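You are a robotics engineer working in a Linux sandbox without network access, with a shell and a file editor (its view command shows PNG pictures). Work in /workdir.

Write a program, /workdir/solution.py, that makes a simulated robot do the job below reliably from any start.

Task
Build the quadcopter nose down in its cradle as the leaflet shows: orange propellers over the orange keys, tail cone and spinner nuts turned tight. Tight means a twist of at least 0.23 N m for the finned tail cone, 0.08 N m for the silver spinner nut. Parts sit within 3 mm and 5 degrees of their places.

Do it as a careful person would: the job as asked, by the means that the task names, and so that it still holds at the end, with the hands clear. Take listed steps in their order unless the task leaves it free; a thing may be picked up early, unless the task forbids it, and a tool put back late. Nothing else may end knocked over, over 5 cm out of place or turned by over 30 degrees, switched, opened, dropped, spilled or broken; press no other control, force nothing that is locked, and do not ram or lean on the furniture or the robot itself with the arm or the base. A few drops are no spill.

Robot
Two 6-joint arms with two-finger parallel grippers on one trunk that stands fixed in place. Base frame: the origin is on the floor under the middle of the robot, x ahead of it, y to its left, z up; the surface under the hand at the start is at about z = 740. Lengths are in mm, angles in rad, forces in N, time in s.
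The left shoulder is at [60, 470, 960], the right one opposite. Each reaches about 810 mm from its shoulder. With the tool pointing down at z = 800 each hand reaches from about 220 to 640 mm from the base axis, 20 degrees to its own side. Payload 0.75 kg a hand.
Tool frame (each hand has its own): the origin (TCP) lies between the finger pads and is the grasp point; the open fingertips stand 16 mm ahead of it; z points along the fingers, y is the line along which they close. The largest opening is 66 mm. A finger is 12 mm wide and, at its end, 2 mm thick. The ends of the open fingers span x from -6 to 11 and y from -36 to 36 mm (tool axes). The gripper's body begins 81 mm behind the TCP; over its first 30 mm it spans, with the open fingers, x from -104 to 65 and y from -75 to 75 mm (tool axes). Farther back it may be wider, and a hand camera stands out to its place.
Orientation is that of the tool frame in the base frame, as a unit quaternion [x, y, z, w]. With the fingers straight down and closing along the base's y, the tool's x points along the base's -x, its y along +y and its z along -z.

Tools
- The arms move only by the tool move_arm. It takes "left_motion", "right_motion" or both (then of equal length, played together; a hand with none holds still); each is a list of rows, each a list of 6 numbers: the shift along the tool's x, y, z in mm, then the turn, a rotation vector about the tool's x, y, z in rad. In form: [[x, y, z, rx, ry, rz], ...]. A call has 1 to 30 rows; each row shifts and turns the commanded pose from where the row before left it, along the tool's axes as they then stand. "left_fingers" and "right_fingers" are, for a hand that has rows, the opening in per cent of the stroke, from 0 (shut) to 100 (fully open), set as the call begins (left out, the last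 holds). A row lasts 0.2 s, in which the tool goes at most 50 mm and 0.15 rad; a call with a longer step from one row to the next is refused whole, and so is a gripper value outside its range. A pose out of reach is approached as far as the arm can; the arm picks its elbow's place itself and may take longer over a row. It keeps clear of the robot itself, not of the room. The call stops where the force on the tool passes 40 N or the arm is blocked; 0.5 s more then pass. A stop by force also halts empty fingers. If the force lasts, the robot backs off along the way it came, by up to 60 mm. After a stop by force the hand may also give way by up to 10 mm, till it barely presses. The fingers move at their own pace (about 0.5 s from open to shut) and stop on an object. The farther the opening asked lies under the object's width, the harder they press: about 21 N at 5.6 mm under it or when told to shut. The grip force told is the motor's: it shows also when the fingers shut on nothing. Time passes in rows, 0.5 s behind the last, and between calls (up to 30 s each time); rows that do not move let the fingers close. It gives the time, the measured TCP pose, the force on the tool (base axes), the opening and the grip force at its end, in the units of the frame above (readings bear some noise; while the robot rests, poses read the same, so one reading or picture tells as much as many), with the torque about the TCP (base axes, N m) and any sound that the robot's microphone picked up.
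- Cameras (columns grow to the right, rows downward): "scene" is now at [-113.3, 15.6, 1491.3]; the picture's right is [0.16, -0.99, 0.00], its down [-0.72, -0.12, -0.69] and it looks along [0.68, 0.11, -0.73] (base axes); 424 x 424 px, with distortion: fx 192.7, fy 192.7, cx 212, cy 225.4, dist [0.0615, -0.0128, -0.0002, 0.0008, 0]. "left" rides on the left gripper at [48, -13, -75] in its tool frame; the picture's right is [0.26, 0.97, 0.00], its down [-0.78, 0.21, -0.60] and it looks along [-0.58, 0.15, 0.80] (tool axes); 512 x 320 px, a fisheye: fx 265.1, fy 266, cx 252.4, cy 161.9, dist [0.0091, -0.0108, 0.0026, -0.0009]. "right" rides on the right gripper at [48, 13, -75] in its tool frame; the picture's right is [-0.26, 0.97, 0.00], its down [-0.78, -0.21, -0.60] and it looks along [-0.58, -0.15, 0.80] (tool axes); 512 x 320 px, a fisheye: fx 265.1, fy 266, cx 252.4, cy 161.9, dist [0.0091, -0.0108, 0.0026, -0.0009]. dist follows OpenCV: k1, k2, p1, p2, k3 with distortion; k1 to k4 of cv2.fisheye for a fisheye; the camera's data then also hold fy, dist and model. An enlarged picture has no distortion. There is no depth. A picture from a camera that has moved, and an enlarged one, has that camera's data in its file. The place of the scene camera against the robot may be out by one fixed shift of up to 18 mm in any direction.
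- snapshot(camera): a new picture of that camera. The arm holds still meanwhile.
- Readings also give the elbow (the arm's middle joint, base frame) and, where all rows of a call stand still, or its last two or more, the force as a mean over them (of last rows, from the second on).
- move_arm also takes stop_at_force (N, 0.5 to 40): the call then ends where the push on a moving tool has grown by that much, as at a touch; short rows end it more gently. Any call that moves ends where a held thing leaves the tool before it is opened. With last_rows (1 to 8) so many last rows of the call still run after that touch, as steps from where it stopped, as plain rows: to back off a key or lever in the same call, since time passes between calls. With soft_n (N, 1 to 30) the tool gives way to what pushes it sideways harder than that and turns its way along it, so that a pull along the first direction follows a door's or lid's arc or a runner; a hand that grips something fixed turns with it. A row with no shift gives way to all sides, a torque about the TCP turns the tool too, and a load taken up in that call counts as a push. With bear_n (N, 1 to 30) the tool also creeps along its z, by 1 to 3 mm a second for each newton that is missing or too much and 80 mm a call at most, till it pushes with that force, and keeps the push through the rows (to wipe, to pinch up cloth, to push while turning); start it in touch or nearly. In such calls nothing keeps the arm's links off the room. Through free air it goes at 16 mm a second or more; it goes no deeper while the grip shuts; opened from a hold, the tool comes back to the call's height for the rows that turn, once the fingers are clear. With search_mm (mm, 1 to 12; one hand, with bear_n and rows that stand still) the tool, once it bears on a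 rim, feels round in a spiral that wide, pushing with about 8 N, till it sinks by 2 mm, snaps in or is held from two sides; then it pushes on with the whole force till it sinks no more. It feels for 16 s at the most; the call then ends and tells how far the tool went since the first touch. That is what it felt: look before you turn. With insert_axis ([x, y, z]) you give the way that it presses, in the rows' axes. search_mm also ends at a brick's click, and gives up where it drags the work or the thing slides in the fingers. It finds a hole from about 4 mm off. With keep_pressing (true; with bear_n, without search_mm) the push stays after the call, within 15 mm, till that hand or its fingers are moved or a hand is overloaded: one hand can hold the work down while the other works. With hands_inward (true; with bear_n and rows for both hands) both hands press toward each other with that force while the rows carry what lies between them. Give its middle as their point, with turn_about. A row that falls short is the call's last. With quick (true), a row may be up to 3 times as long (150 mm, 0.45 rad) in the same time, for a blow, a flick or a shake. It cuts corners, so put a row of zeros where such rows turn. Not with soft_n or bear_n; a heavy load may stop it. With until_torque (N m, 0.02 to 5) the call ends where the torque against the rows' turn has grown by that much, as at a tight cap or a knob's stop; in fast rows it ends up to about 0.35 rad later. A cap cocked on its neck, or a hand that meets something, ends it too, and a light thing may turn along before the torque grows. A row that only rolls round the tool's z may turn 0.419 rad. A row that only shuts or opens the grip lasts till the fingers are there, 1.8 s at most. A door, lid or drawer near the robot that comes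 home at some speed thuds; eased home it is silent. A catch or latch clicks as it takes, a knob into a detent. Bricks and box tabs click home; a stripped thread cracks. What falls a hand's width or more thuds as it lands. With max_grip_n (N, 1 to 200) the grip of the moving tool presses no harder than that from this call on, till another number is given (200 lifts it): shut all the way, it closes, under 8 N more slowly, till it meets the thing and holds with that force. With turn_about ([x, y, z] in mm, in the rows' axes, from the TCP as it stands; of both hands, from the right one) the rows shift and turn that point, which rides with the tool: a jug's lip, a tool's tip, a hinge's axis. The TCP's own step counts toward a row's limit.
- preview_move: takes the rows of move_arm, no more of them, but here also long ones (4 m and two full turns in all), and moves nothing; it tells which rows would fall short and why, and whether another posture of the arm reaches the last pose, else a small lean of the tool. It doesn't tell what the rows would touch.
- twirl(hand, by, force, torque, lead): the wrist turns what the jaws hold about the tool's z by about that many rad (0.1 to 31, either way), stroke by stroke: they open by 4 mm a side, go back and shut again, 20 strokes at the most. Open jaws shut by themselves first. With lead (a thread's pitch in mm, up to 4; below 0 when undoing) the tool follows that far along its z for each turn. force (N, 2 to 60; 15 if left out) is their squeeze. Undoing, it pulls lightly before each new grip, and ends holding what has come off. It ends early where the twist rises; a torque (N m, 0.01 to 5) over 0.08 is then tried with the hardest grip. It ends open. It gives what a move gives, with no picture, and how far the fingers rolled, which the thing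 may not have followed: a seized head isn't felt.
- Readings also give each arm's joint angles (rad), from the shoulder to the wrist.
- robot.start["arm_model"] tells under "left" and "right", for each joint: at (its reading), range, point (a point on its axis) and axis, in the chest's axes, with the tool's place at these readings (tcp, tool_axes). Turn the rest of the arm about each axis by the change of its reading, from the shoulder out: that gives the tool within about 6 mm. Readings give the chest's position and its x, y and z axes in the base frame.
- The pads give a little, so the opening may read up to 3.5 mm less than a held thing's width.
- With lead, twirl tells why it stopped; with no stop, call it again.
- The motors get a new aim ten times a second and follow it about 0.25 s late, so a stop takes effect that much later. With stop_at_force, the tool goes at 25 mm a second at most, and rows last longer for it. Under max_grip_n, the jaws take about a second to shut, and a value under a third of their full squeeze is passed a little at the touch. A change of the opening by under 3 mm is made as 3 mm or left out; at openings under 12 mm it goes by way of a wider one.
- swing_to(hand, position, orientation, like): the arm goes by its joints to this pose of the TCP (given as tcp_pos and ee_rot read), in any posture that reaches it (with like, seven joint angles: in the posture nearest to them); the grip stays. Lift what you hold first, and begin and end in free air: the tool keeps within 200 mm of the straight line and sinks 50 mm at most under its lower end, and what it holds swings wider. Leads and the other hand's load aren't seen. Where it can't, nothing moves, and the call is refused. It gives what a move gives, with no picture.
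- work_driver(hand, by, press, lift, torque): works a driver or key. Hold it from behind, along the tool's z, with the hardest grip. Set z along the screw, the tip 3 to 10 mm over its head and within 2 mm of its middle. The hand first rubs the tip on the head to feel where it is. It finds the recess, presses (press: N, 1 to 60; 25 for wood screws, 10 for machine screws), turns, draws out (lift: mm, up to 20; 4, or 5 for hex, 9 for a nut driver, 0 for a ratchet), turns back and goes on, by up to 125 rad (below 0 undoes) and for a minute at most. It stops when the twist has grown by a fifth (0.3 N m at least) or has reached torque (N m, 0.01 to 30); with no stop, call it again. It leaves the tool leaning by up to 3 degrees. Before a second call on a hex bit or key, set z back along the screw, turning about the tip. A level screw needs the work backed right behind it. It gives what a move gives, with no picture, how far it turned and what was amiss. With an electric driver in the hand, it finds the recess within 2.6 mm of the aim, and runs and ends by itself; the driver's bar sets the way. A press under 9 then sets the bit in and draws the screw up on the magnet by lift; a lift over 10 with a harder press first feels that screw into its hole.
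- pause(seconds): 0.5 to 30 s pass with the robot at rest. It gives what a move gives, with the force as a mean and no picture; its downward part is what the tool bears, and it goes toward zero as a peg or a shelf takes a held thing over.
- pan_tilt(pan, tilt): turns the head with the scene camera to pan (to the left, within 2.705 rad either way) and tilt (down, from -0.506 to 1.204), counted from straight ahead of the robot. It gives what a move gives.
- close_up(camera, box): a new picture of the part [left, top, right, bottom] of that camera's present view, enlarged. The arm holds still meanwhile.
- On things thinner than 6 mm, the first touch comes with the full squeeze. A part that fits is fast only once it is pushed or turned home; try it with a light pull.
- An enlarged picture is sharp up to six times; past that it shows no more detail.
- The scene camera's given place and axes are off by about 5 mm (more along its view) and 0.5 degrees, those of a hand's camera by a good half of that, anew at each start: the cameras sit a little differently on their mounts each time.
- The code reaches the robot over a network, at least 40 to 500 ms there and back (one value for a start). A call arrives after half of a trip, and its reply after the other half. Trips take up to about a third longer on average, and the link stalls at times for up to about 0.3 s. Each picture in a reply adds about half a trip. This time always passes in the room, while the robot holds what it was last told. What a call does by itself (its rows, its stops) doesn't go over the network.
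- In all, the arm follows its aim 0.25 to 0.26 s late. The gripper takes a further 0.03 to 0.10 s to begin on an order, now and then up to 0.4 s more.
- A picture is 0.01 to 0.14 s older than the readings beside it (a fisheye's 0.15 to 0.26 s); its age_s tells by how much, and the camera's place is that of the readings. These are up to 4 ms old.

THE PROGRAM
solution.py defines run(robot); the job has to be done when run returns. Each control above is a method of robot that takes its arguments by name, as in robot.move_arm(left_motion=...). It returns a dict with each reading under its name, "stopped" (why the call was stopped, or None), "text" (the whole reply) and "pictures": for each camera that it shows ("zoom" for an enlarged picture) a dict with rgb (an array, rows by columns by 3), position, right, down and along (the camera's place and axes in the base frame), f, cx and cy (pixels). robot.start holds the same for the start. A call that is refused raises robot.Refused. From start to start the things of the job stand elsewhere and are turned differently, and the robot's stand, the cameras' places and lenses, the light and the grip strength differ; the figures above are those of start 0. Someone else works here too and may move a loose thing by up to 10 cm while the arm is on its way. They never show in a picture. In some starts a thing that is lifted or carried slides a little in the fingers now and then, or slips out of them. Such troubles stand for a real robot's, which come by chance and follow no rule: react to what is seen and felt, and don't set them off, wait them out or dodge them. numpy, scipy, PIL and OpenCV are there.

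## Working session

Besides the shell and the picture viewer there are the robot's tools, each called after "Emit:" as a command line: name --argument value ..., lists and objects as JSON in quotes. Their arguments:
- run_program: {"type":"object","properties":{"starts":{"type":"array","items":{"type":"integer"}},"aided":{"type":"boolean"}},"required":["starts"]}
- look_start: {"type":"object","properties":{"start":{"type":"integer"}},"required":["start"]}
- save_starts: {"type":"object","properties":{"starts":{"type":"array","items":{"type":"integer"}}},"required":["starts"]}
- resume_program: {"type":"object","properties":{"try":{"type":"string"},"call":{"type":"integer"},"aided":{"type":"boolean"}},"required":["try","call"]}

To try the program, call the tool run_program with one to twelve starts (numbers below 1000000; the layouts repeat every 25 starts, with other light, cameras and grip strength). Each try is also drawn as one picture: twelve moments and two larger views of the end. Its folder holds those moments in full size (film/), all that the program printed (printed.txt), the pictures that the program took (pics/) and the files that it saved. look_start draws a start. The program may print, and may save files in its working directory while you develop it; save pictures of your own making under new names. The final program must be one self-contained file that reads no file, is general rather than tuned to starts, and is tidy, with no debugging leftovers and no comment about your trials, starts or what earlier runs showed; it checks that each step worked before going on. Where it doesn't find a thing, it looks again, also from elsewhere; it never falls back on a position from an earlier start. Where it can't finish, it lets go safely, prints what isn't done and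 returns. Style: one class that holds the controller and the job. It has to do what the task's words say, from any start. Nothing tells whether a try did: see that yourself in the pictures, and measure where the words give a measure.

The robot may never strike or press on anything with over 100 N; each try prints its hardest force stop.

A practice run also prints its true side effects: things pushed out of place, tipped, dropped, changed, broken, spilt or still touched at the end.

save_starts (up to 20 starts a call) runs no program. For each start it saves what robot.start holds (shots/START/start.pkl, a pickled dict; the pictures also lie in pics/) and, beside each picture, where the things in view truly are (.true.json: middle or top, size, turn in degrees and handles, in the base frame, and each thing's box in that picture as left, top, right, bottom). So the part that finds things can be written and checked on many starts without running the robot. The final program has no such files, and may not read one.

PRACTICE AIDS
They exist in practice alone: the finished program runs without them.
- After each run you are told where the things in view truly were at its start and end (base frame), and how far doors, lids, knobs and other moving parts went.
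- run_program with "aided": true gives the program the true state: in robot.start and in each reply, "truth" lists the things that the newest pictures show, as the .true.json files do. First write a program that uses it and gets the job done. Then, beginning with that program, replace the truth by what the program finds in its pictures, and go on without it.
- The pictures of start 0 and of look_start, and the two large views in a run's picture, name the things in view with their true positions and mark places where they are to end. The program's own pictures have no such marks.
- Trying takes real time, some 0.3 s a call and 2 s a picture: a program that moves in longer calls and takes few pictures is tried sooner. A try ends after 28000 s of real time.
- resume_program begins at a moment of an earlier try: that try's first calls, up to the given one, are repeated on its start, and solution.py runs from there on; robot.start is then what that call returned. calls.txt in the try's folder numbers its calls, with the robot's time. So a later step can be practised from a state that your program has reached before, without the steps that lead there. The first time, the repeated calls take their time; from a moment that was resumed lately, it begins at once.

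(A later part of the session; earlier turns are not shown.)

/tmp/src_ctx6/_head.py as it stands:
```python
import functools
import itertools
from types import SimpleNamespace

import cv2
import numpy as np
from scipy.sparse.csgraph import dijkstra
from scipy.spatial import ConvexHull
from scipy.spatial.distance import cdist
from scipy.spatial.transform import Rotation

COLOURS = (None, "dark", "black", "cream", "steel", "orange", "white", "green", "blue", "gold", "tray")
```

```bash
cd /workdir; cat src/f_zfind.py; cat dev/harness.py dev/core.py; cat solution.py
```

```text
    # ---- finding

    def missing(self, kind):
        return STOCK[kind][0] - len(self.named(kind))

    def lying(self):
        """The parts that wait on the table."""
        return [thing for thing in self.things if thing.kind in PARTS and thing.parent is None and not thing.fitted]

    def middle(self, thing):
        return apply(self.where(thing), thing.shape.middle)

    def ground(self, spots, inset=0):
        """The spots (x, y), at the height of the table or of the plate that lies there."""
        spots = np.c_[spots[:, :2], np.full(len(spots), TABLE)]
        for thing in self.things:
            if thing.kind in ("tray", "rack", "cradle"):
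                plate, local = thing.shape.hulls[0], apply(inv(self.where(thing)), spots)
                spots[(np.abs(local[:, :2]) < plate.high[:2] - inset).all(1), 2] = TABLE + plate.high[2]
        return spots

    def weigh_down(self, thing):
        """Takes in that a part which lies about on the ground touches it."""
        T = self.where(thing)
        corners = apply(T, thing.shape.corners)
        heights = corners[:, 2] - self.ground(corners, 4)[:, 2]
        if heights.min() < 3:
            J = np.r_[T[2, :3], np.cross(thing.shape.corners[heights.argmin()], T[2, :3])] / 0.6
            self.absorb(self.table, thing, T, np.outer(J, J), -J * heights.min() / 0.6)

    def on_table(self, spots, inset=0):
        """Which spots are on the table, in whose middle part the cradle is fixed."""
        x, y = (spots[:, :2] - self.cradle.pose[:2, 3]).T
        return (x > inset - 275) & (np.abs(y) < 660 - inset)

    def overview(self, camera, low, high, zoom):
        """A top view of the table between two corners (x, y)."""
        lens, size = camera.lens, np.array(camera.lens["rgb"].shape[1::-1])
        points = np.linspace(np.linspace(low, (low[0], high[1]), 9), np.linspace((high[0], low[1]), high, 9), 9)
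        points = apply(inv(self.where(camera)), np.c_[points.reshape(-1, 2), np.full(81, TABLE)])
        pixels = lens_pixels(lens, points).clip(0, size)
        side = int(np.clip(size[0] * lens["f"] / (zoom * np.median(points[:, 2])), size[0] / 5, size[1]))
        starts = [np.linspace(a, b - side, int(np.ceil((b - a) / (0.94 * side)))) for a, b in zip(pixels.min(0), pixels.max(0) + 1)]
        tiles = [self.close_up(camera, corner, side) for corner in itertools.product(*starts)]
        return top_view(tiles, self.where(camera), low, high, zoom)

    def candidates(self, picture, kind):
        """The poses at which the kind matches the top view's unexplained edges best."""
        part, shape, (count, tint, share) = KINDS[kind], shape_of(*KINDS[kind].model), STOCK[kind]
        radius = shape.radius * picture.zoom
        level, window = int(np.clip(np.log2(radius / 5), 1, 3 + (radius > 100))), (int(1.5 * radius) + 4,) * 2
        spots = self.ground(table_spots(0.75 * 2 ** level / picture.zoom, 900 if kind in PARTS else 1000))
        for place in (place for name, place in self.duds if name == kind):
            spots = spots[np.linalg.norm(spots[:, :2] - place[:2], axis=1) > 15]
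        likely = ((cv2.blur(ridges(picture)[0], window) > 0.17 / radius) & picture.covered
                  & (cv2.blur(np.float32(picture.tints[tint]), window) > share / 7))
        found = []
        for down, rise in itertools.product(part.rests, (0, 12) if "propeller" in kind else (0,)):
            rest = shift(0, 0, rise) @ resting(kind, down)
            middles = project(picture, apply(inv(picture.told), spots + apply(rest, shape.middle)))
            i = np.flatnonzero(((middles > 0) & (middles < picture.size - 1)).all(1))
            scores, poses = sweep(picture, shape, rest, len(part.turns) if tuple(down[:2]) == (0, 0) else 1,
                                  spots[i[likely[tuple(middles[i].astype(int).T[::-1])]]], level, part.swivel)
            for _ in range((self.missing(kind) + 5) * bool(len(scores))):
                best = poses[scores.argmax()]
                found.append((scores.max(), best))
                apart = np.linalg.norm(apply(poses, shape.middle) - apply(best, shape.middle), axis=1)
                apart += shape.radius * np.linalg.norm(poses[:, :3, 2] - best[:3, 2], axis=1)
                scores[apart < np.clip(shape.radius / 3, 9, 25)] = 0
        found.sort(key=lambda item: -item[0])
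        return [T for score, T in found[:3 * count + 3] if score > max(0.12, 0.5 * found[0][0])]

    def try_pose(self, picture, kind, T, screens):
        """Fits the kind near a pose at which it rests; a part may also lean on something."""
        shape, best = shape_of(*KINDS[kind].model), None
        A, reach = adjoint(inv(T) @ pose(p=apply(T, shape.middle))), np.clip(shape.radius / 12, 2, 8)
        for rise, lean in ((1, 1), (6, 12)) if kind in PARTS else ((12, 0.5),):
            cov = A @ spread((reach, reach, rise), (lean, lean, 400 / (shape.radius + 10))) @ A.T
            fit = best_fit(picture, shape, inv(picture.told) @ T, cov, screens, self.rng)
            if fit and (best is None or fit.quality > best.quality + 0.04):
                best = fit
                fit.rest, fit.prior = T, A @ spread((50, 50, 6) if kind in PARTS else (50, 50, 0.8),
                                                    (8, 8, 40) if kind in PARTS else (0.15, 0.15, 40)) @ A.T
        return best

    @staticmethod
    def rate(picture, kind, fit, screens):
        """How surely the kind is there: by its edges that nothing else explains, its tint, and plain surroundings."""
        shape, (_, tint, share) = shape_of(*KINDS[kind].model), STOCK[kind]
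        edges, inside = visible_edges(picture, shape, fit.pose, screens), silhouette(picture, shape, fit.pose)
        if len(edges.index) < 12 or not inside.any():
            return 0
        fits = match_peaks(*edge_peaks(picture, edges, 3), np.zeros(len(edges.index)), 1.2)[1]
        fresh = ~picture.known[tuple(edges.pixels.round().astype(int).T[::-1])]
        shown = len(fits) / len(visible_edges(picture, shape, fit.pose, border=-1e4).index)
        around = picture.smooth[grown(inside, 10 * picture.zoom) & ~grown(inside, round(2.6 * picture.zoom)) & ~picture.known]
        plain = 1 if shape.radius > 20 or not len(around) else np.mean(
            np.linalg.norm(around - np.median(around, 0), axis=1) < 0.14 * np.median(around[:, 0]))
        fit.details = (fits.mean(), (fits * fresh).mean(), shown, picture.tints[tint][inside > 0].mean(), plain)  # DEV
        return ((fits * (0.3 + 0.7 * fresh)).mean() * min(1.3 * shown, 1) ** 0.5 * min(plain + 0.15, 1)
                * min(picture.tints[tint][inside > 0].mean() / share, 1) ** 0.5)

    def scan(self, camera, low, high, zoom):
        """Adds those of the missing things that the camera sees between two corners (x, y) of the table."""
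        picture = self.overview(camera, low, high, zoom)
        turn = inv(self.where(camera)) @ picture.told
        screens = [(shape, inv(picture.told) @ T, margin) for shape, T, margin in self.screens(camera)]
        for shape, T, _ in screens:
            explain(picture, shape, T)
        for kind in STOCK if camera is self.scene else PARTS:
            count = 0
            while self.missing(kind) not in (0, count):
                count = self.missing(kind)
                fits = list(filter(None, (self.try_pose(picture, kind, T, screens) for T in self.candidates(picture, kind))))
                while fits and self.missing(kind):
                    rates = [self.rate(picture, kind, fit, screens) for fit in fits]
                    fit = fits.pop(np.argmax(rates))
                    self.rated(picture, kind, fit, max(rates), sorted(rates)[:-1])  # DEV
                    if max(rates) < (0.3 if kind == "leaflet" else 0.48 if count == self.missing(kind) else 0.62):
                        break
                    thing = self.add_thing(kind, fit.rest, fit.prior)
                    self.take_fit(camera, thing, turn @ fit.pose, fit, fit_noise(picture, thing.shape, fit.pose))
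                    screens.append((thing.shape, fit.pose, 0.3))
                    explain(picture, thing.shape, fit.pose)
                    fit.taken = True  # DEV
        self.scanned(picture)  # DEV

    def rated(self, *details):   # DEV
        pass   # DEV

    def scanned(self, *details):   # DEV
        pass   # DEV

    def scan_table(self):
        for arm in self.arms:
            self.park(arm)
        self.scan(self.scene, (200, -790), (1130, 910), 1)

    def scan_round(self, arm, spot, reach):
        self.scan(arm.camera, spot[:2] - reach, spot[:2] + reach, 2 if reach > 80 else 3)

    def nearest_arm(self, spot):
        return min(self.arms, key=lambda arm: np.linalg.norm(spot - shoulder(arm.hand)))

    def view(self, spot, targets, distance, unlike=(), dip=0.55):
        """Brings a hand's camera to see the targets, with the other arm out of the way. Gives its arm, or None."""
        first = self.nearest_arm(spot)
        for arm in (first, self.other(first)):
            if self.other(arm).held is None and np.linalg.norm(self.where(self.other(arm))[:3, 3] - spot) < 380:
                self.park(self.other(arm))
            if arm.held is None and self.watch([arm], spot, targets, distance, unlike, dip):
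                return arm
        return None

    def make_sure(self, thing):
        """Looks at a part from near by, and at the doubtful ones round it. A part that does not fit is sought anew."""
        spot, rays = self.middle(thing), []
        for _ in range(2):
            arm = self.view(spot, [thing], 130 + min(thing.shape.radius, 70), rays, 0.75)
            if arm is None:
                break
            rays.append(unit(spot - self.where(arm.camera)[:3, 3]))
            for each in sorted(self.lying(), key=lambda each: np.linalg.norm(self.middle(each) - spot)):
                if not each.sure and np.linalg.norm(self.middle(each) - self.where(arm.camera)[:3, 3]) < 300 or each is thing:
                    fit = self.look(arm.camera, each, slack=spread(3, 8), least=0.58)
                    each.sure = bool(fit) and fit.quality > 0.66 and fit.count > 70
                    if each.sure:
                        self.weigh_down(each)
            if thing.sure:
                return
            thing.doubts = getattr(thing, "doubts", 0) + 1
            self.things.remove(thing)
            for reach in (25 + 1.5 * thing.shape.radius, 130 + thing.shape.radius):
                count = len(self.things)
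                self.scan_round(arm, spot, reach)
                for anew in (each for each in self.things[count:] if each.kind == thing.kind):
                    anew.doubts, anew.sure = thing.doubts, thing.doubts > 3
                    return
            self.things.append(thing)
        self.things.remove(thing)
        self.duds.append((thing.kind, spot))

    def take_stock(self):
        """Makes sure of all parts, and looks for missing ones: first where one was lost and where the scene camera is blind."""
        spots = self.ground(table_spots(20, 760)) + 8 * Z
        spots = spots[self.on_table(spots)]
        for thing in self.things:
            spots = spots[distances(thing.shape, apply(inv(self.where(thing)), spots), 5) > 3.5 * (thing.kind == "leaflet")]
        odds = (1.1 - self.visible(self.scene, spots)) * np.exp(-(np.linalg.norm(spots - self.middle(self.cradle), axis=1) / 450) ** 2)
        if self.hint is not None:
            odds += np.exp(-(np.linalg.norm(spots[:, :2] - self.hint[:2], axis=1) / 110) ** 2)
        for _ in range(16):
            while doubtful := [thing for thing in self.lying() if not thing.sure]:
                self.make_sure(max(doubtful, key=lambda thing: self.middle(thing)[1]))
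            if not any(map(self.missing, PARTS)):
                return
            near = cdist(spots, spots) < 100
            best = (near @ odds).argmax()
            targets = self.rng.choice(spots, 25, p=near[best] * odds / (near[best] @ odds))
            arm = self.view(targets.mean(0), [targets], 250, dip=0.92)
            odds[near[best]] *= 0.6
            if arm:
                self.scan_round(arm, spots[best], 170)
                odds[self.visible(arm.camera, spots) & (np.abs(spots - spots[best]) < 140).all(1)] *= 0.1
        self.duds = []

    def calibrate(self, arm):
        """Learns the errors of the arm's readings from views of the cradle."""
        rays, found = [], 0
        for _ in range(12):
            spot = self.middle(self.cradle)
            if self.watch([arm], spot, [self.cradle], 200 if found else 300, rays[-3:]):
                rays.append(unit(spot - self.where(arm.camera)[:3, 3]))
                found += bool(self.look(arm.camera, self.cradle, least=0.6))
            if found == 5:
                return self.park(arm)
        raise Setback(f"the {arm.hand} camera does not see the cradle")

    def turn_head(self):
        """Points the scene camera a little elsewhere."""
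        before = told_pose(self.scene.lens)
        self.call("pan_tilt", pan=self.rng.uniform(-0.2, 0.2), tilt=self.rng.uniform(0.75, 0.95))
        self.scene.lens = self.robot.snapshot(camera="scene")["pictures"]["scene"]
        self.scene.pose = self.scene.pose @ inv(before) @ told_pose(self.scene.lens)
        self.loosen(self.scene, spread(4, 0.4))

    def get_ready(self):
        for arm in self.arms:
            self.anchor(arm, lost=True)
        self.scan_table()
        for _ in range(3):
            if any(map(self.missing, ("cradle", "leaflet", "rack", "tray"))):
                self.turn_head()
                self.scan_table()
        if self.missing("cradle"):
            raise Setback("the cradle is not found")
        self.cradle = self.named("cradle")[0]
        for arm in self.arms:
            self.calibrate(arm)
        self.take_stock()
        for thing in self.lying():
            if "propeller" in thing.kind and thing.pose[2, 3] > TABLE + 12:
                self.add_thing("post", pose(p=thing.pose[:3, 3]), spread(1, 0.1))
from core import *
import pickle,os,time,sys,traceback,copy
np.set_printoptions(precision=2,suppress=True,linewidth=200)
class _L:
    def write(s,t):
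        with open('log.txt','a') as f: f.write(t)
    def flush(s): pass
LOG=_L() if '/runs/' in os.getcwd() else sys.stdout
def truth_kind(n):
    for k in ('fuselage','wing holder','parts holder','wing','pack','controller','cone','orange propeller','white propeller','nut'):
        if k in n: return k
def truth_pose(t,kind):
    sh=shape_of(*KINDS[kind].model); R=rz(np.radians(t['yaw']))
    if kind=='fuselage' and t['tilt']>170: R=R@rx(np.pi)
    if kind=='wing': R=R@(ry(np.radians(t['tilt'])) if t['tilt']<30 else rx(np.radians(t['tilt'])))
    return pose(R,np.array(t['centre'])-R@sh.middle)
def draw(pic,fit,expected=None,shape=None,label=''):
    im=(255*(pic.rgb[...,::-1]/255.)**0.7).astype(np.uint8)
    if fit is not None:
        for (u,v),k in zip(project(pic,apply(fit.pose,fit.edges.points))+.5,fit.fits): im[max(int(v),0):int(v)+2,max(int(u),0):int(u)+2]=(0,255,0) if k>0.35 else (0,0,255)
    cv2.putText(im,label,(3,28),0,0.55,(0,255,255),1); return im
class Dev(Builder):
    verbose=1; setbacks=0; duds=[]
    def __init__(s,robot):
        s.log=[]; s.moves=[]; s.n=0; s.calls=0; s.tag=''; s.now=0; os.makedirs('fits',exist_ok=True); super().__init__(robot)
    def say(s,*a): print(f'[{s.now:.0f}s cpu{time.process_time():.0f} c{s.calls}]',*a,flush=True,file=LOG)
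    def call(s,name,**k):
        r=super().call(name,**k); s.calls+=1; s.now=r['time']; s.last=r
        odd=[l for l in r['text'].split('\n') if l and not l.startswith(('time:','left_','right_','chest','head pan','left joints allow','right joints allow'))]
        if odd and getattr(s,'texts',1): s.say('   TEXT',' | '.join(odd)[:300])
        return r
    def follow(s,arm,path,*a,**k):
        q0=inverse(arm.hand,arm.read); path=np.array(path); prev=path[-2] if len(path)>1 else s.joints(arm)
        want=path[-1]-s.error_slopes(arm,path[-1])@arm.errors
        r=super().follow(arm,path,*a,**k)
        s.moves.append(dict(hand=arm.hand,q0=q0,want=want,last=path[-1]-prev,cmd=inverse(arm.hand,arm.command),q=inverse(arm.hand,arm.read),held=arm.held and arm.held.kind,tag=s.tag,rows=len(path)))
        return r
    def close_up(s,camera,*a):
        p=super().close_up(camera,*a); s.calls+=1
        if getattr(s,'keep',0): s.log.append(dict(tag=s.tag,cam=camera.name,pic=dict(rgb=p.rgb,f=p.f,cx=p.centre[0]+.5,cy=p.centre[1]+.5,position=p.told[:3,3],right=p.told[:3,0],down=p.told[:3,1],along=p.told[:3,2]),
                C=s.where(camera),things=[(t.kind,s.where(t)) for t in s.things],arms={a.hand:(s.joints(a),a.opening,s.where(a)) for a in s.arms}))
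        return p
    def rated(s,pic,kind,fit,rate,rest): s.__dict__.setdefault('out',[]).append((kind,rate,fit))
    def scanned(s,p):
        im=(255*(p.rgb[...,::-1].clip(0,255)/255.)**.7).astype(np.uint8); out=s.__dict__.pop('out',[]); s.n+=1
        for kind,rate,fit in out:
            for (u,v),k in zip(project(p,apply(fit.pose,fit.edges.points))+.5,fit.fits): im[int(v):int(v)+p.zoom,int(u):int(u)+p.zoom]=((0,255,0) if k>0.35 else (0,0,255)) if hasattr(fit,'taken') else (255,0,255)
        cv2.imwrite(f'fits/{s.n}.jpg',im); s.say('  scan',s.n,' '.join(('' if hasattr(f,'taken') else '~')+f'{k[:4]} {r:.2f}' for k,r,f in out))
    def compare(s):
        """estimates against the truth seen so far (aided runs)"""
        tr=[(truth_kind(t['name']),np.array(t['centre'])) for t in s.robot.truth.values()]; D=[]
        for t in s.things:
            c=[c-s.middle(t) for k,c in tr if k==t.kind]
            if c: D.append((t.kind,min(c,key=np.linalg.norm)))
        if D:
            off=np.median([d for k,d in D],0); s.say('TRUTH offset',off,'worst',' '.join(f'{k[:4]}{(d-off).round(1)}' for k,d in sorted(D,key=lambda x:-np.linalg.norm(x[1]-off))[:4]))
    def seen(s,pic,camera,thing,expected,fit):
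        s.n+=1; d=gap(expected,fit.pose); mv=apply(fit.pose,thing.shape.middle)-apply(expected,thing.shape.middle)
        lab=f'{s.n} {camera.name} {thing.kind} q{fit.quality:.2f} n{fit.count} d{np.hypot(*mv[:2]):.1f}/{mv[2]:.1f} r{np.degrees(np.linalg.norm(d[3:])):.1f}'
        cv2.imwrite(f'fits/{s.n}.jpg',draw(pic,fit,label=lab))
        if s.verbose: s.say('  fit',lab)
    def from_truth(s,truth,kinds=None):
        for t in truth:
            k=truth_kind(t['name'])
            if k in KINDS and (kinds is None or k in kinds): s.add_thing(k,truth_pose(t,k),spread(1.5,3))
    def dump(s): pickle.dump(s.log,open('log.pkl','wb')); pickle.dump(s.moves,open('moves.pkl','wb'))
    def checkpoint(s,name):
        d={k:v for k,v in vars(s).items() if k not in('robot','log','moves','last')}; shapes=[(t,t.shape) for t in s.things]
        for t in s.things: t.shape=None
        pickle.dump(d,open(f'ck_{name}.pkl','wb'))
        for t,sh in shapes: t.shape=sh
        s.say('CHECKPOINT',name,'time',s.now)
    @classmethod
    def resume(cls,robot,path):
        s=cls.__new__(cls); vars(s).update(pickle.load(open(path,'rb'))); s.robot=robot; s.log=[]; s.moves=[]; os.makedirs('fits',exist_ok=True)
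        for t in s.things: t.shape=shape_of(*KINDS[t.kind].model)
        return s
class Spy:
    def __init__(s,robot): s._r=robot; s.truth={}; s.start=robot.start; s.Refused=robot.Refused
    def __getattr__(s,name):
        def call(**k):
            r=getattr(s._r,name)(**k)
            for t in r.get('truth') or (): s.truth[t['name'],tuple(np.round(np.array(t['centre'])/4))]=t
            return r
        return call
def guarded(f):
    def run(robot):
        box=[]; robot=Spy(robot)
        try: f(robot,box)
        except Exception:
            print(traceback.format_exc()[-400:]); print(traceback.format_exc(),file=LOG)
            if box: box[0].checkpoint('fail')
        finally:
            if box: box[0].dump()
    return run
def start0(robot,box):
    b=Dev.resume(robot,'/workdir/runs/010_start0/ck_cal.pkl'); box.append(b)
    for a in b.arms: a.leads=np.array([-FRICTION,FRICTION])
    for t in b.things:
        if t.kind!='cradle': t.pose=shift(11.5,3.5,.4)@t.pose
    b.add_thing('leaflet',pose(rz(.1),(668,160,740)),spread(1,1))
    return b
import glob as _g, os as _o
def _build():
    return ''.join(open(f).read()+('' if f.split('/')[-1][0] in 'efghijkl' else '\n\n') for f in ['/workdir/src/_head.py']+sorted(_g.glob('/workdir/src/[a-z]_*.py')))
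_s=_build()
if not _o.path.exists('/workdir/dev/built.py') or open('/workdir/dev/built.py').read()!=_s:
    open(f'/workdir/dev/built.{_o.getpid()}','w').write(_s); _o.replace(f'/workdir/dev/built.{_o.getpid()}','/workdir/dev/built.py')
exec(compile(_s,'/workdir/dev/built.py','exec'),globals())
import sys; sys.path.insert(0,'/workdir/dev')
from harness import *
@guarded
def run(robot,box):
    b=Dev(robot); box.append(b); b.get_ready()
    for a in b.arms: b.park(a)
    b.checkpoint('ready'); b.compare(); print([np.degrees(a.errors[:6]) for a in b.arms])
```

```bash
cd /workdir; cat src/c_parts.py; grep -n "^def \|^[A-Z_]* = " src/b_shapes.py src/d_vision.py
```

```text
# ---------------------------------------------------------------- what things look like, z up as they stand in the craft

TABLE = 740.0
TRAY = np.array([145.0, 120.0, 6.0])      # half its length and width, and its height
EVERY_WAY = np.arange(24) * np.pi / 12


def cradle_model(plate=64.61, thick=7.52, top=110.06, bottom=69.81, outer=37.11, inner=28.69, mouth=30.62,
                 throat=107.24, post_x=25.72, post_y=21.6, post=4.2, pad=15.93, pad_top=11.4, mark_in=41.79,
                 mark_out=56.17, mark=8.24, screw_at=57.1, screw=4.23):
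    """The slots for the keys lie along x."""
    angles = np.linspace(0.111, np.pi - 0.111, 9)
    section = [(inner, 0, bottom), (outer, 0, bottom), (outer, 0, top), (mouth, 0, top), (inner, 0, throat)]
    ring = [solid(np.vstack([turned(section, a), turned(section, b)]), "cream") for a, b in zip(angles, angles[1:])]
    posts = [solid(lathe([(post, thick), (post, bottom)], 16, (post_x, s * post_y, 0)), "steel") for s in (1, -1)]
    solids = [solid(box(plate, plate, (0, thick)), "steel"), solid(lathe([(pad, thick), (pad, pad_top)]), "black")]
    marks = [outline([(mark_in, -mark, thick), (mark_out, 0, thick), (mark_in, mark, thick)], Z, "orange")]
    screws = [outline(circle(screw, thick + 0.3, 16) + (screw_at, screw_at, 0), Z, "black")]
    return solids + round_about(ring + posts, 2), round_about(marks, 2) + round_about(screws, 4)


def fuselage_model(r0=28.01, r1=28.08, r2=27.65, r3=25.93, r4=22.37, r5=17.33, r6=6.4, key=33.13, key_thick=3.07,
                   key_top=-50.16, key_high=-62.02, key_low=-99.14, key_foot=-101.76, slot=3.37, slot_foot=-49.92,
                   bay=15.53, head=6.84, head_in=18.25, head_out=22.91, window=4.62, window_top=-11.57,
                   window_foot=-24.42, lens=6.51):
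    """From the middle of the tail's face; the keys lie along x."""
    profile = [(r0, -9), (r1, -112), (r2, -126), (r3, -140), (r4, -153), (r5, -164), (r6, -172)]
    fin = [(26, key_thick, key_top), (key, key_thick, key_high), (key, key_thick, key_low), (26, key_thick, key_foot)]
    wall = np.sqrt(r0 ** 2 - slot ** 2)
    tee = [(wall, slot), (head_out, slot), (head_out, head), (head_in, head)]
    lines = [patch((wall, -slot, slot_foot), 2 * slot * Y, -slot_foot * Z, "black"),
             outline([(x, y, 0) for x, y in tee] + [(x, -y, 0) for x, y in tee[::-1]], Z, "black", closed=False),
             patch(turned((r0, -window, window_foot), np.pi / 4), turned(2 * window * Y, np.pi / 4),
                   (window_top - window_foot) * Z, "black")]
    collar = np.vstack([circle(r0, 0, 48, -np.pi / 4)[:13], [(bay, -bay, 0), (bay, bay, 0)]])
    return ([solid(lathe(profile, 48), "dark")] + round_about([solid(np.vstack([collar, collar - 9 * Z]), "dark")], 4)
            + round_about([solid(mirrored(fin, 1), "orange")], 2),
            round_about(lines, 4) + [outline(circle(lens, -172, 16)[::-1], -Z)])


def wing_model(back=-86.6, head_out=-82.56, neck_out=-76.37, head=6.46, neck=3.04, foot=-50.41, bevel=4.7, inset=2.22,
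               neck_foot=-49.67, neck_inset=1.35, root_top=-1.78, root_thick=5.8, root_foot=-47.55, tip_top=-1.92,
               tip_thick=3.9, tip_foot=-23.83, edge=0.25, fat1=0.8, fat2=1.0, fat3=0.73, fat4=0.29, pod0=13.83,
               pod1=13.33, pod2=10.63, pod3=6.72, pod_top=-1.7, pod_tip=-37.77, can=14.42, can_foot=-0.24,
               can_top=15.47, boss=5.56, boss_top=17.33, shaft=2.51, shaft_top=32.02):
    """From the motor's axis at the height of the root's top; x points away from the fuselage."""
    tee = np.vstack([box((back, head_out), head, (foot + bevel, 0)),
                     box((back + inset / 2, head_out - inset / 2), head - inset, (foot, foot))])
    stem = np.vstack([box((head_out, neck_out), neck, (foot + bevel, 0)),
                      box((head_out, neck_out), neck - neck_inset, (neck_foot, neck_foot))])
    blade = [(x, thick * fat, top + chord * (bottom - top))
             for x, thick, top, bottom in ((neck_out, root_thick, root_top, root_foot), (-8, tip_thick, tip_top, tip_foot))
             for chord, fat in ((0, edge), (0.35, fat1), (0.68, fat2), (0.88, fat3), (0.975, fat4), (1, 0.1))]
    pod = [(pod0, pod_top), (pod1, pod_tip + 21), (pod2, pod_tip + 10), (pod3, pod_tip + 3), (2, pod_tip)]
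    return [solid(tee, "dark"), solid(stem, "dark"), solid(mirrored(blade, 1), "dark", 60), solid(lathe(pod), "dark", 45),
            solid(lathe([(can, can_foot), (can, can_top)]), "black"),
            solid(lathe([(boss, can_top), (boss, boss_top)], 16), "steel"),
            solid(lathe([(shaft, boss_top), (shaft, shaft_top - 0.6), (shaft - 0.6, shaft_top)], 16), "steel", 50)], []


def pack_model(side=15.18, top=61.32, bevel=2.3, label=11.16, print_side=12.63, print_foot=8.13, print_top=48.12):
    body = np.vstack([box(side, side - bevel, (bevel, top - bevel)), box(side - bevel, side, (bevel, top - bevel)),
                      box(side - bevel, side - bevel, (0, top))])
    sides = [patch((side, -print_side, print_foot), 2 * print_side * Y, (print_top - print_foot) * Z, "black")]
    return ([solid(body, "green", 60)],
            [patch((-label, -label, top), 2 * label * X, 2 * label * Y, "white")] + round_about(sides, 4))


def controller_model(plug=14.46, disc_foot=8.26, disc=23.07, disc_top=10.54, board=13.79, low_board=15.69,
                     board_foot=23.22, board_top=24.65, bolt_at=11.27, bolt=2.18, bolt_top=25.46, chip=6.37):
    bolts = [solid(lathe([(bolt, disc_top), (bolt, bolt_top)], 12, (bolt_at, bolt_at, 0)), "gold")]
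    return ([solid(box(plug, plug, (0, disc_foot)), "black"),
             solid(lathe([(disc, disc_foot), (disc, disc_top)], 48), "blue"),
             solid(box(board, board, (low_board, low_board + 1.2)), "blue"),
             solid(box(board - 2, board - 2, (low_board, board_foot)), None, drawn=False),
             solid(box(board, board, (board_foot, board_top)), "blue")] + round_about(bolts, 4),
            [outline(circle(chip, board_top + 1.0, 4), Z, "black")])


def cone_model(r0=27.75, r1=27.83, r2=25.78, r3=20.17, r4=11.03, top=54.99, fin=1.54, root_foot=27.65, root_top=49.62,
               span=43.65, tip_foot=50.06, tip_top=69.68, knee=33.1, knee_top=69.77):
    blade = [(23, fin, root_foot), (span, fin, tip_foot), (span, fin, tip_top), (knee, fin, knee_top), (12, fin, root_top)]
    return ([solid(lathe([(r0, 0), (r1, 12), (r2, 26), (r3, 42), (r4, top)], 48), "dark")]
            + round_about([solid(mirrored(blade, 1), "dark")], 4), [])


def propeller_model(colour, hand, hub=6.85, top=6.16, bore=2.87, level=3.02, tip=38.1, half0=2.39, half1=4.34,
                    half2=6.59, half3=6.44, half4=5.33, half5=3.83, half6=1.44, rise0=1.4, rise1=1.88, rise2=2.36,
                    rise3=1.95, rise4=1.22, rise5=0.68, rise6=0.12, root_thick=0.91, tip_thick=0.38, sweep0=0.01,
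                    sweep1=0.25, sweep2=0.12, sweep3=-0.07, sweep4=-0.44, sweep5=-0.83, sweep6=-1.16):
    edge = np.c_[(6, 11, 17, 23.5, 30, 35, tip), (half0, half1, half2, half3, half4, half5, half6),
                 (rise0, rise1, rise2, rise3, rise4, rise5, rise6), (sweep0, sweep1, sweep2, sweep3, sweep4, sweep5, sweep6)]
    sections = [[(r, hand * (sweep + half * np.cos(a)), level + rise * (np.cos(a) + sweep / half) + thick * np.sin(a))
                 for a in EVERY_WAY[::3]]
                for (r, half, rise, sweep), thick in zip(edge, np.linspace(root_thick, tip_thick, len(edge)))]
    blade = [solid(a + b, colour, 150) for a, b in zip(sections, sections[1:])]
    return [solid(lathe([(hub, 0), (hub, top)], 24), colour)] + round_about(blade, 2), [outline(circle(bore, top, 16), Z)]


def nut_model(grip=8.03, grip_top=9.16, r1=7.58, r2=7.3, r3=5.39, r4=2.34, top=18.0):
    return [solid(lathe([(grip, 0), (grip, grip_top)]), "steel"),
            solid(lathe([(r1, grip_top), (r2, 11.5), (r3, 14.7), (r4, 17), (0.6, top)]), "steel", 50)], []


def tray_model():
    return [solid(box(*TRAY[:2], (0, TRAY[2])), "tray")], []


def post_model():
    """From the top of the post on which a propeller waits."""
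    return [solid(lathe([(4.5, -12), (4.5, 0)], 12), "tray"), solid(lathe([(2.5, 0), (2.5, 6)], 12), "steel")], []


def rack_model(pitch=72.33, fin_in=24.06, fin_out=51.65, slot=7.5, fin=10.2, fin_top=28.5, block_at=-37.31, block=6.81,
               block_top=18.26):
    top = TRAY[2]
    bay = [box((slot, fin), (fin_in, fin_out), (top, fin_top)), box((-fin, -slot), (fin_in, fin_out), (top, fin_top)),
           box(block, (block_at - block, block_at + block), (top, block_top))]
    return [solid(box(145, 85, (0, top)), "tray")] + [solid(part + X * pitch * k, "tray") for part in bay
                                                      for k in (-1.5, -0.5, 0.5, 1.5)], []


def bin_model(length=78.2, width=53.0, top=70.0, label=34.8, label_foot=24.1, label_top=51.0):
    return ([solid(box(length, width, (0, top)), "blue")],
            [patch((-length, label, label_foot), -2 * label * Y, (label_top - label_foot) * Z, "white")])


def spool_model(flange=40.0, core=31.5, top=50.0, thick=2.5):
    return [solid(lathe([(r, a), (r, b)]), "black") for r, a, b in
            ((flange, 0, thick), (core, thick, top - thick), (flange, top - thick, top))], []


def leaflet_model(half=211.8, lean=0.54, frame=203.2, row0=8.0, row1=83.0, row2=160.8, row3=235.6):
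    """From the middle of its lower edge; it leans back along x."""
    def line(*ends):
        return outline([(lean * z, y, z) for y, z in ends], -X, closed=False)

    board = np.array([(lean * z + back, y, z) for z in (0, 268) for y in (half, -half) for back in (0, 6)])
    return ([solid(board, "white"), solid(box((6, 190), half, (0, 6)), None, drawn=False)],
            [line((-frame, z), (frame, z)) for z in (row0, row1, row2, row3)]
            + [line((frame * k / 2, row1 if k % 2 else row0), (frame * k / 2, row3)) for k in range(-2, 3)])


def finger_model():
    """The finger on the tool's +y side, with the gripper shut."""
    waist = box((-28, 32), (6.6, 25.5), (-52, -52))
    return [solid(np.vstack([box((-1.8, 8), (0, 2.1), (16, 16)), box((-18, 22), (5.1, 21), (-36, -36)), waist]), "black"),
            solid(np.vstack([waist, box((-24, 28), (9, 30), (-78, -78))]), "black", drawn=False)], []


def palm_model(side):
    """The gripper without its fingers: rail, body, camera with its strut, and the bracket on the other side."""
    lens = box(9, 9, (-19, -1)) @ (rz(side * 1.83) @ rx(side * -0.64)).T + (48, 13 * side, -75)
    blocks = [box((-20, 24), 52, (-106, -76)), box((-24, 28), 76, (-110, -81)), box((-44, 24), 26, (-150, -106)),
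              box(30, 36, (-215, -150)), lens, box((20, 52), (13 * side - 4, 13 * side + 4), (-96, -84)),
              np.vstack([box((-44, -44), 23, (-146, -112)), box((-106, -70), 23, (-142, -102))])]
    return [solid(block, "black", drawn=False) for block in blocks], []


def stand_model():
    """The robot's own deck, with the feet of its arms."""
    feet = [lathe([(105, 834), (75, 930)], 8, (*shoulder(hand)[:2], 0)) for hand in HANDS]
    return [solid(block, "black", drawn=False)
            for block in (box((20, 195), 620, (830, 835)), box((193, 195), 620, (TABLE, 835)), *feet)], []


def link_model(length, radius):
    return [solid(lathe([(radius, -radius), (radius, length)], 8), "black", drawn=False)], []


@functools.cache
def shape_of(model, *details):
    return make_shape(*model(*details))


@functools.cache
def fingers_shape(opening):
    fingers = finger_model()[0]
    return make_shape([solid((s.points + Y * opening / 2) * (1, side, 1), s.colour, drawn=s.drawn)
                       for s in fingers for side in (1, -1)])
src/b_shapes.py:3:def box(x, y, z):
src/b_shapes.py:9:def circle(r, z, n=32, phase=0.0):
src/b_shapes.py:14:def lathe(profile, n=32, at=(0, 0, 0)):
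src/b_shapes.py:18:def turned(points, angle):
src/b_shapes.py:22:def mirrored(points, *axes):
src/b_shapes.py:30:def solid(points, colour, crease=35, drawn=True):
src/b_shapes.py:35:def outline(points, normal, colour=None, closed=True):
src/b_shapes.py:41:def patch(corner, side, other_side, colour):
src/b_shapes.py:47:def round_about(items, count):
src/b_shapes.py:53:def make_shape(solids, lines=(), pitch=1.0):
src/b_shapes.py:100:def hidden(points, eye, shape, margin):
src/b_shapes.py:123:def landmarks(shape):
src/b_shapes.py:131:CELL = 12.0
src/b_shapes.py:134:def skin(shape):
src/b_shapes.py:153:def distances(shape, points, reach):
src/b_shapes.py:168:def gather(bodies):
src/b_shapes.py:174:def room(shape, poses, obstacles, enough):
src/d_vision.py:3:BINS = 8
src/d_vision.py:6:def told_pose(data):
src/d_vision.py:12:def lens_pixels(lens, points):
src/d_vision.py:22:def make_picture(data):
src/d_vision.py:34:def project(picture, points):
src/d_vision.py:39:def ridges(picture):
src/d_vision.py:56:def edge_maps(picture, level):
src/d_vision.py:72:def edge_score(picture, level, pixels, bins):
src/d_vision.py:80:def visible_edges(picture, shape, T, others=(), count=400, border=3):
src/d_vision.py:115:def pixel_slopes(picture, T, points):
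src/d_vision.py:122:def edge_peaks(picture, edges, reach):
src/d_vision.py:138:def match_peaks(offsets, strengths, expected, width):
src/d_vision.py:146:def search_pose(picture, shape, T, cov, others, rng, draws=1500):
src/d_vision.py:172:def fit_pose(picture, shape, prior, cov, others=(), start=None):
src/d_vision.py:198:def best_fit(picture, shape, prior, cov, others, rng):
src/d_vision.py:213:def fit_noise(picture, shape, T):
src/d_vision.py:224:def label_test(picture, T, others):
src/d_vision.py:244:def top_view(tiles, C, low, high, zoom):
src/d_vision.py:267:def sweep(picture, shape, rest, turns, spots, level, swivel):
src/d_vision.py:291:def silhouette(picture, shape, T, thinnest=0):
src/d_vision.py:301:def grown(mask, by):
src/d_vision.py:305:def explain(picture, shape, T):
src/d_vision.py:315:def tints(picture):
```

View /workdir/start0/pics/000_scene.png

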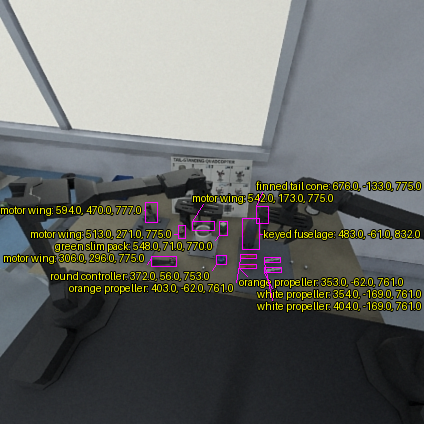

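```bash
cd /workdir; for r in 029 034 018; do echo "== $r"; cat runs/${r}_start0/solution.py; done; sed -n 130,190p src/b_shapes.py; sed -n 198,243p src/d_vision.py
```

```text
== 029
import sys; sys.path.insert(0,'/workdir/dev')
from harness import *
@guarded
def run(robot,box):
    b=Dev.resume(robot,'/workdir/runs/025_start0/ck_nut_started.pkl'); box.append(b); L,R=b.arms; b.verbose=0; b.keep=0
    n=[t for t in b.things if t.kind=='nut' and t.parent is not None][0]; part=KINDS['nut']; seat=b.seat; wing=seat.base
    def truth():
        r=robot.close_up(camera='right',box=[100,0,420,320]); b.calls+=1
        return [(t['centre'],t['yaw']) for t in r['truth'] if t['centre'][2]>935]
    b.back_off(L); b.shaken(wing); b.glance(wing,n); h=5.7
    arc=b.best_arc(n,b.seat_pose(seat,2),[t for t in b.things if 'prop' in t.kind]); G=arc.grasp; arm=arc.arm
    print(arm.hand,G[:3,2],np.degrees([arc.start,arc.end]),np.degrees(arc.gate))
    at=lambda a,h:b.seat_pose(seat,h)@pose(rz(a))@G
    b.reach(L,at(arc.gate,h)@shift(0,0,-28),24); b.slide(L,at(arc.gate,h)); b.swing(arc,b.seat_pose(seat,h),arc.gate,arc.start)
    err=lambda a,h:(gap(at(a,h),b.where(L))*[1,1,1,57,57,57])[:3]
    k=0
    while h>0.9:
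        e0=err(arc.start,h); c=b.calls; b.settle(L,at(arc.start,h),(PAD_X,0,13),1.6,3); c=b.calls-c
        try: r=b.swing(arc,b.seat_pose(seat,h-1),arc.start,arc.end,3,opening=0,free=False,until_torque=0.1)
        except Setback as x: print(x)
        e=err(arc.end,h); o=L.opening; tq=b.last['left_wrist_torque']; D=inv(b.seat_pose(seat))@b.where(L)@inv(G); a=arc.start-(arc.start-np.arctan2(D[1,0],D[0,0])+.3)%(2*np.pi)+.3
        h-=.8*(arc.start-a)/6.283
        b.swing(arc,b.seat_pose(seat,h),a,arc.start,2,opening=24); k+=1
        if k%4==0 or h<=.9:
            b.reset(n,wing,seat.pose@shift(0,0,h),spread((.3,.3,1),(2,2,.1))); b.shaken(wing); b.look(L.camera,wing,n); print(round(h,2)); b.tell('own',n,seat,L); b.glance(n,wing);  b.tell('seen',n,seat,L)
        b.say(e0,c,round(np.degrees(arc.start-a)),e,o,tq,truth())
        if k>30: break
    b.arc=arc; b.h=h; b.checkpoint('nut_low')
== 034
import sys; sys.path.insert(0,'/workdir/dev')
from harness import *
@guarded
def run(robot,box):
    b=Dev.resume(robot,'/workdir/runs/033_start0/ck_pack.pkl'); box.append(b); L,R=b.arms; b.verbose=0; b.keep=0
    def truth(arm,*ks):
        b.calls+=1; return [(t['centre'],t['yaw'],t['tilt'],t['foot_top_z']) for t in robot.close_up(camera=arm.hand,box=[100,0,420,320])['truth'] if any(k in t['name'] for k in ks)]
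    f=b.named('fuselage')[0]; b.reset(b.named('pack')[0],f,shift(0,0,-70),spread(.3,.5)); p=b.named('controller')[0]
    seat=SimpleNamespace(base=f,pose=shift(0,0,-8.3))
    arm,seat=b.fetch(p,seat); print(arm.contact,inv(p.pose)[:3,2])
    b.line_up(arm,seat); b.enter(arm,seat); b.say(truth(arm,'contr')); b.lower(arm,seat,-3,2); b.touched(arm,seat); b.tell('low',p,seat,arm); b.say(truth(arm,'contr'))
    b.seat=seat; b.checkpoint('controller_in')
    for k in range(6): b.nudge(arm,-3*Z); b.tell('push',p,seat,arm); b.say(truth(arm,'contr'))
    b.nudge(arm,18*Z,4); b.touched(arm,seat); b.tell('low',p,seat,arm)
    b.let_go(arm); b.back_off(arm); b.say(truth(arm,'contr','fuse')); b.glance(p,f); b.tell('end',p,seat,arm)
    b.checkpoint('controller')
== 018
import sys; sys.path.insert(0,'/workdir/dev')
from harness import *
@guarded
def run(robot,box):
    b=Dev.resume(robot,'/workdir/runs/016_start0/ck_fuselage.pkl'); box.append(b); L,R=b.arms; b.verbose=0
    fu=b.named('fuselage')[0]
    jobs=[('wing',pose(rz(k*np.pi/2))@shift(105.1,0,0)) for k in (0,2,1,3)]+[('pack',shift(0,0,-70)),('controller',shift(0,0,-8.3))]
    for kind,T in jobs:
        seat=SimpleNamespace(base=fu,pose=T); free=[t for t in b.named(kind) if not t.fitted]; part=KINDS[kind]; g=grasps_of(kind)
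        S=b.seat_costs(L,free[0],seat)
        w=min(free,key=lambda w:(b.pick_costs(L,w)+S).min())
        b.say('PART',kind,w.pose[:3,3],b.inspect(w,[L],None,0.6,slack=spread(6,12)))
        c=b.pick_costs(L,w)+S; tn=np.unravel_index(c.argmin(),c.shape); G=g.poses[tn]; b.say(c.min().round(2),G[:3,3],G[:3,2],G[:3,1])
        b.pick(L,w,*tn); c,seat=b.best_spin(L,seat)
        b.line_up(L,seat); b.say('inhand',gap(G,inv(w.pose))*[1,1,1,57,57,57],np.sqrt(np.diag(b.doubt(fu,w,part.lead)))); b.tell('lined',w,seat,L)
        b.slide(L,b.tool_for(L,seat,part.stroke-7),2.5,free=False); b.tell('probe',w,seat,L)
        b.glance(w,fu,b.slip(L)); b.tell('seen',w,seat,L)
        b.slide(L,b.tool_for(L,seat,part.drop-2),6,free=False); b.tell('down',w,seat,L)
        if kind=='controller':
            b.slide(L,b.tool_for(L,seat,-8),2,free=False); b.tell('pushed',w,seat,L)
        b.let_go(L)
        if kind=='pack': w.pose=b.seat_pose(seat); b.loosen(w,spread((.3,.3,6),1))
        b.back_off(L); b.glance(w,fu,spread((1,1,3),2));  b.tell('released',w,seat,L); w.fitted=True
        b.checkpoint(kind)
    b.park(R); b.park(L); b.checkpoint('core')

CELL = 12.0


def skin(shape):
    """Points all over the shape's solids, in clusters (clusters, members, 3) that begin with their middlemost."""
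    if not hasattr(shape, "skin"):
        pitch, points = 2.5 if shape.radius < 190 else 6.0, [hull.points for hull in shape.hulls]
        for corners in itertools.chain(*(hull.points[hull.faces] for hull in shape.hulls)):
            a, b, c = np.roll(corners, -np.linalg.norm(np.roll(corners, 1, 0) - np.roll(corners, 2, 0), axis=1).argmin(), 0)
            s, t = (np.linspace(0, 1, 2 + int(np.linalg.norm(v) / pitch * 1.5)) for v in (b - a, c - b))
            points.append((a + s[:, None, None] * (b - a + t[:, None] * (c - b))).reshape(-1, 3))
        points = np.vstack(points)
        points = points[np.unique(np.floor(points / pitch) @ (1, 1e3, 1e6), return_index=True)[1]]
        points = points[distances(shape, points, 0.1) > -0.5]
        cells = np.unique(np.floor(points / CELL) @ (1, 1e3, 1e6), return_inverse=True)[1]
        clusters = np.split(points[np.argsort(cells)], np.cumsum(np.bincount(cells))[:-1])
        shape.skin = np.array([np.vstack([c[np.linalg.norm(c - c.mean(0), axis=1).argmin()],
                                          c[np.linspace(0, len(c) - 1, 29).round().astype(int)]]) for c in clusters],
                              np.float32)
    return shape.skin


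def distances(shape, points, reach):
    """A lower bound of how far the points lie outside the shape (below 0: inside), up to `reach`."""
    out = np.full(len(points), float(reach))
    x, y, z = np.ascontiguousarray(points.T)
    for hull in shape.hulls:
        low, high = hull.low - reach, hull.high + reach
        i = np.flatnonzero((x > low[0]) & (x < high[0]) & (y > low[1]) & (y < high[1]) & (z > low[2]) & (z < high[2]))
        for part in np.array_split(i, 1 + len(i) // 4000) if len(i) else ():
            p = points[part]
            to_box = np.linalg.norm(np.maximum(hull.low - p, p - hull.high).clip(0), axis=1)
            d = (hull.normals @ p.T + hull.offsets[:, None]).max(0)
            out[part] = np.minimum(out[part], np.where(d > 0, np.maximum(d, to_box), d))
    return out


def gather(bodies):
    """The skins of all the (shape, pose)."""
    return np.concatenate([apply(T.astype(np.float32), skin(shape).reshape(-1, 3)).reshape(skin(shape).shape)
                           for shape, T in bodies]).astype(np.float32)


def room(shape, poses, obstacles, enough):
    """How far the shape stays from the obstacles' skins at each of the poses, up to `enough`."""
    out = np.full(len(poses), float(enough))
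    back, middles = inv(poses).astype(np.float32), apply(poses, shape.middle)
    reach = shape.radius + enough + CELL
    around = np.flatnonzero(((obstacles[:, 0] > middles.min(0, initial=1e4) - reach)
                             & (obstacles[:, 0] < middles.max(0, initial=-1e4) + reach)).all(1))
    for first in range(0, len(poses) if len(around) else 0, 128):
        i, c = np.nonzero(cdist(middles[first:first + 128], obstacles[around, 0]) < reach)
        i, c = i + first, around[c]
        d = distances(shape, np.einsum("nij,nj->ni", back[i, :3, :3], obstacles[c, 0]) + back[i, :3, 3], enough + CELL)
        np.minimum.at(out, i, d)
        near = (d < out[i] + 0.75 * CELL) & (out[i] > 0)
        i, c = i[near], c[near]
        points = obstacles[c] @ back[i, :3, :3].swapaxes(1, 2) + back[i, None, :3, 3]
        np.minimum.at(out, i, distances(shape, points.reshape(-1, 3), enough).reshape(points.shape[:2]).min(1))
    return out
def best_fit(picture, shape, prior, cov, others, rng):
    """Searches and fits the pose, more often where the match is poor."""
    best = None
    for attempt in range(3):
        T = search_pose(picture, shape, prior, cov, others, rng)
        fit = fit_pose(picture, shape, prior, cov, others, search_pose(picture, shape, T, cov / 9, others, rng, 600))
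        if fit and best and stride(gap(fit.pose, best.pose)) < 1.5:
            return best
        if fit and (best is None or fit.quality > best.quality):
            best = fit
        if best and best.quality > 0.75:
            break
    return best


def fit_noise(picture, shape, T):
    """The covariance of a fit's errors that no number of edge samples takes away; it is widest along the ray."""
    ray = shape.middle - inv(T)[:3, 3]
    distance = np.linalg.norm(ray)
    blur = 0.1 + 0.15 * distance / picture.f
    cov = spread(blur, np.degrees(blur / shape.radius))
    cov[:3, :3] += np.outer(ray, ray) * (blur / shape.radius) ** 2
    A = adjoint(pose(p=shape.middle))
    return A @ cov @ A.T


def label_test(picture, T, others):
    """Whether the pack at T in the camera's axes has its white label where it should; None if no end of it shows."""
    eye, top = inv(T)[:3, 3], KINDS["pack"].top[2]
    z = top * (eye[2] > top / 2)
    shades = []
    for points in (np.vstack([circle(r, z, 12) for r in (3, 6, 9)]), mirrored([(13, 0, z), (0, 13, z)], 0, 1)):
        points = apply(T, points)
        for shape, U, margin in others:
            points = points[~hidden(apply(inv(U), points), inv(U)[:3, 3], shape, margin)]
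        pixels = project(picture, points).round().astype(int)
        shades.append(picture.rgb[tuple(pixels[((pixels >= 0) & (pixels < picture.size)).all(1)].T[::-1])] + 2.0)
    middle, rim = shades
    if len(middle) < 15 or len(rim) < 4 or (eye[2] - z) * (1 if z else -1) < 0.25 * np.linalg.norm(eye - z * Z):
        return None
    white = (middle.min(1) > 0.7 * middle.max(1)) & (middle.min(1) > 1.25 * np.median(rim.min(1)))
    return (white.mean() > 0.7) == (z > 0)


# ---------------------------------------------------------------- finding things on the table
```

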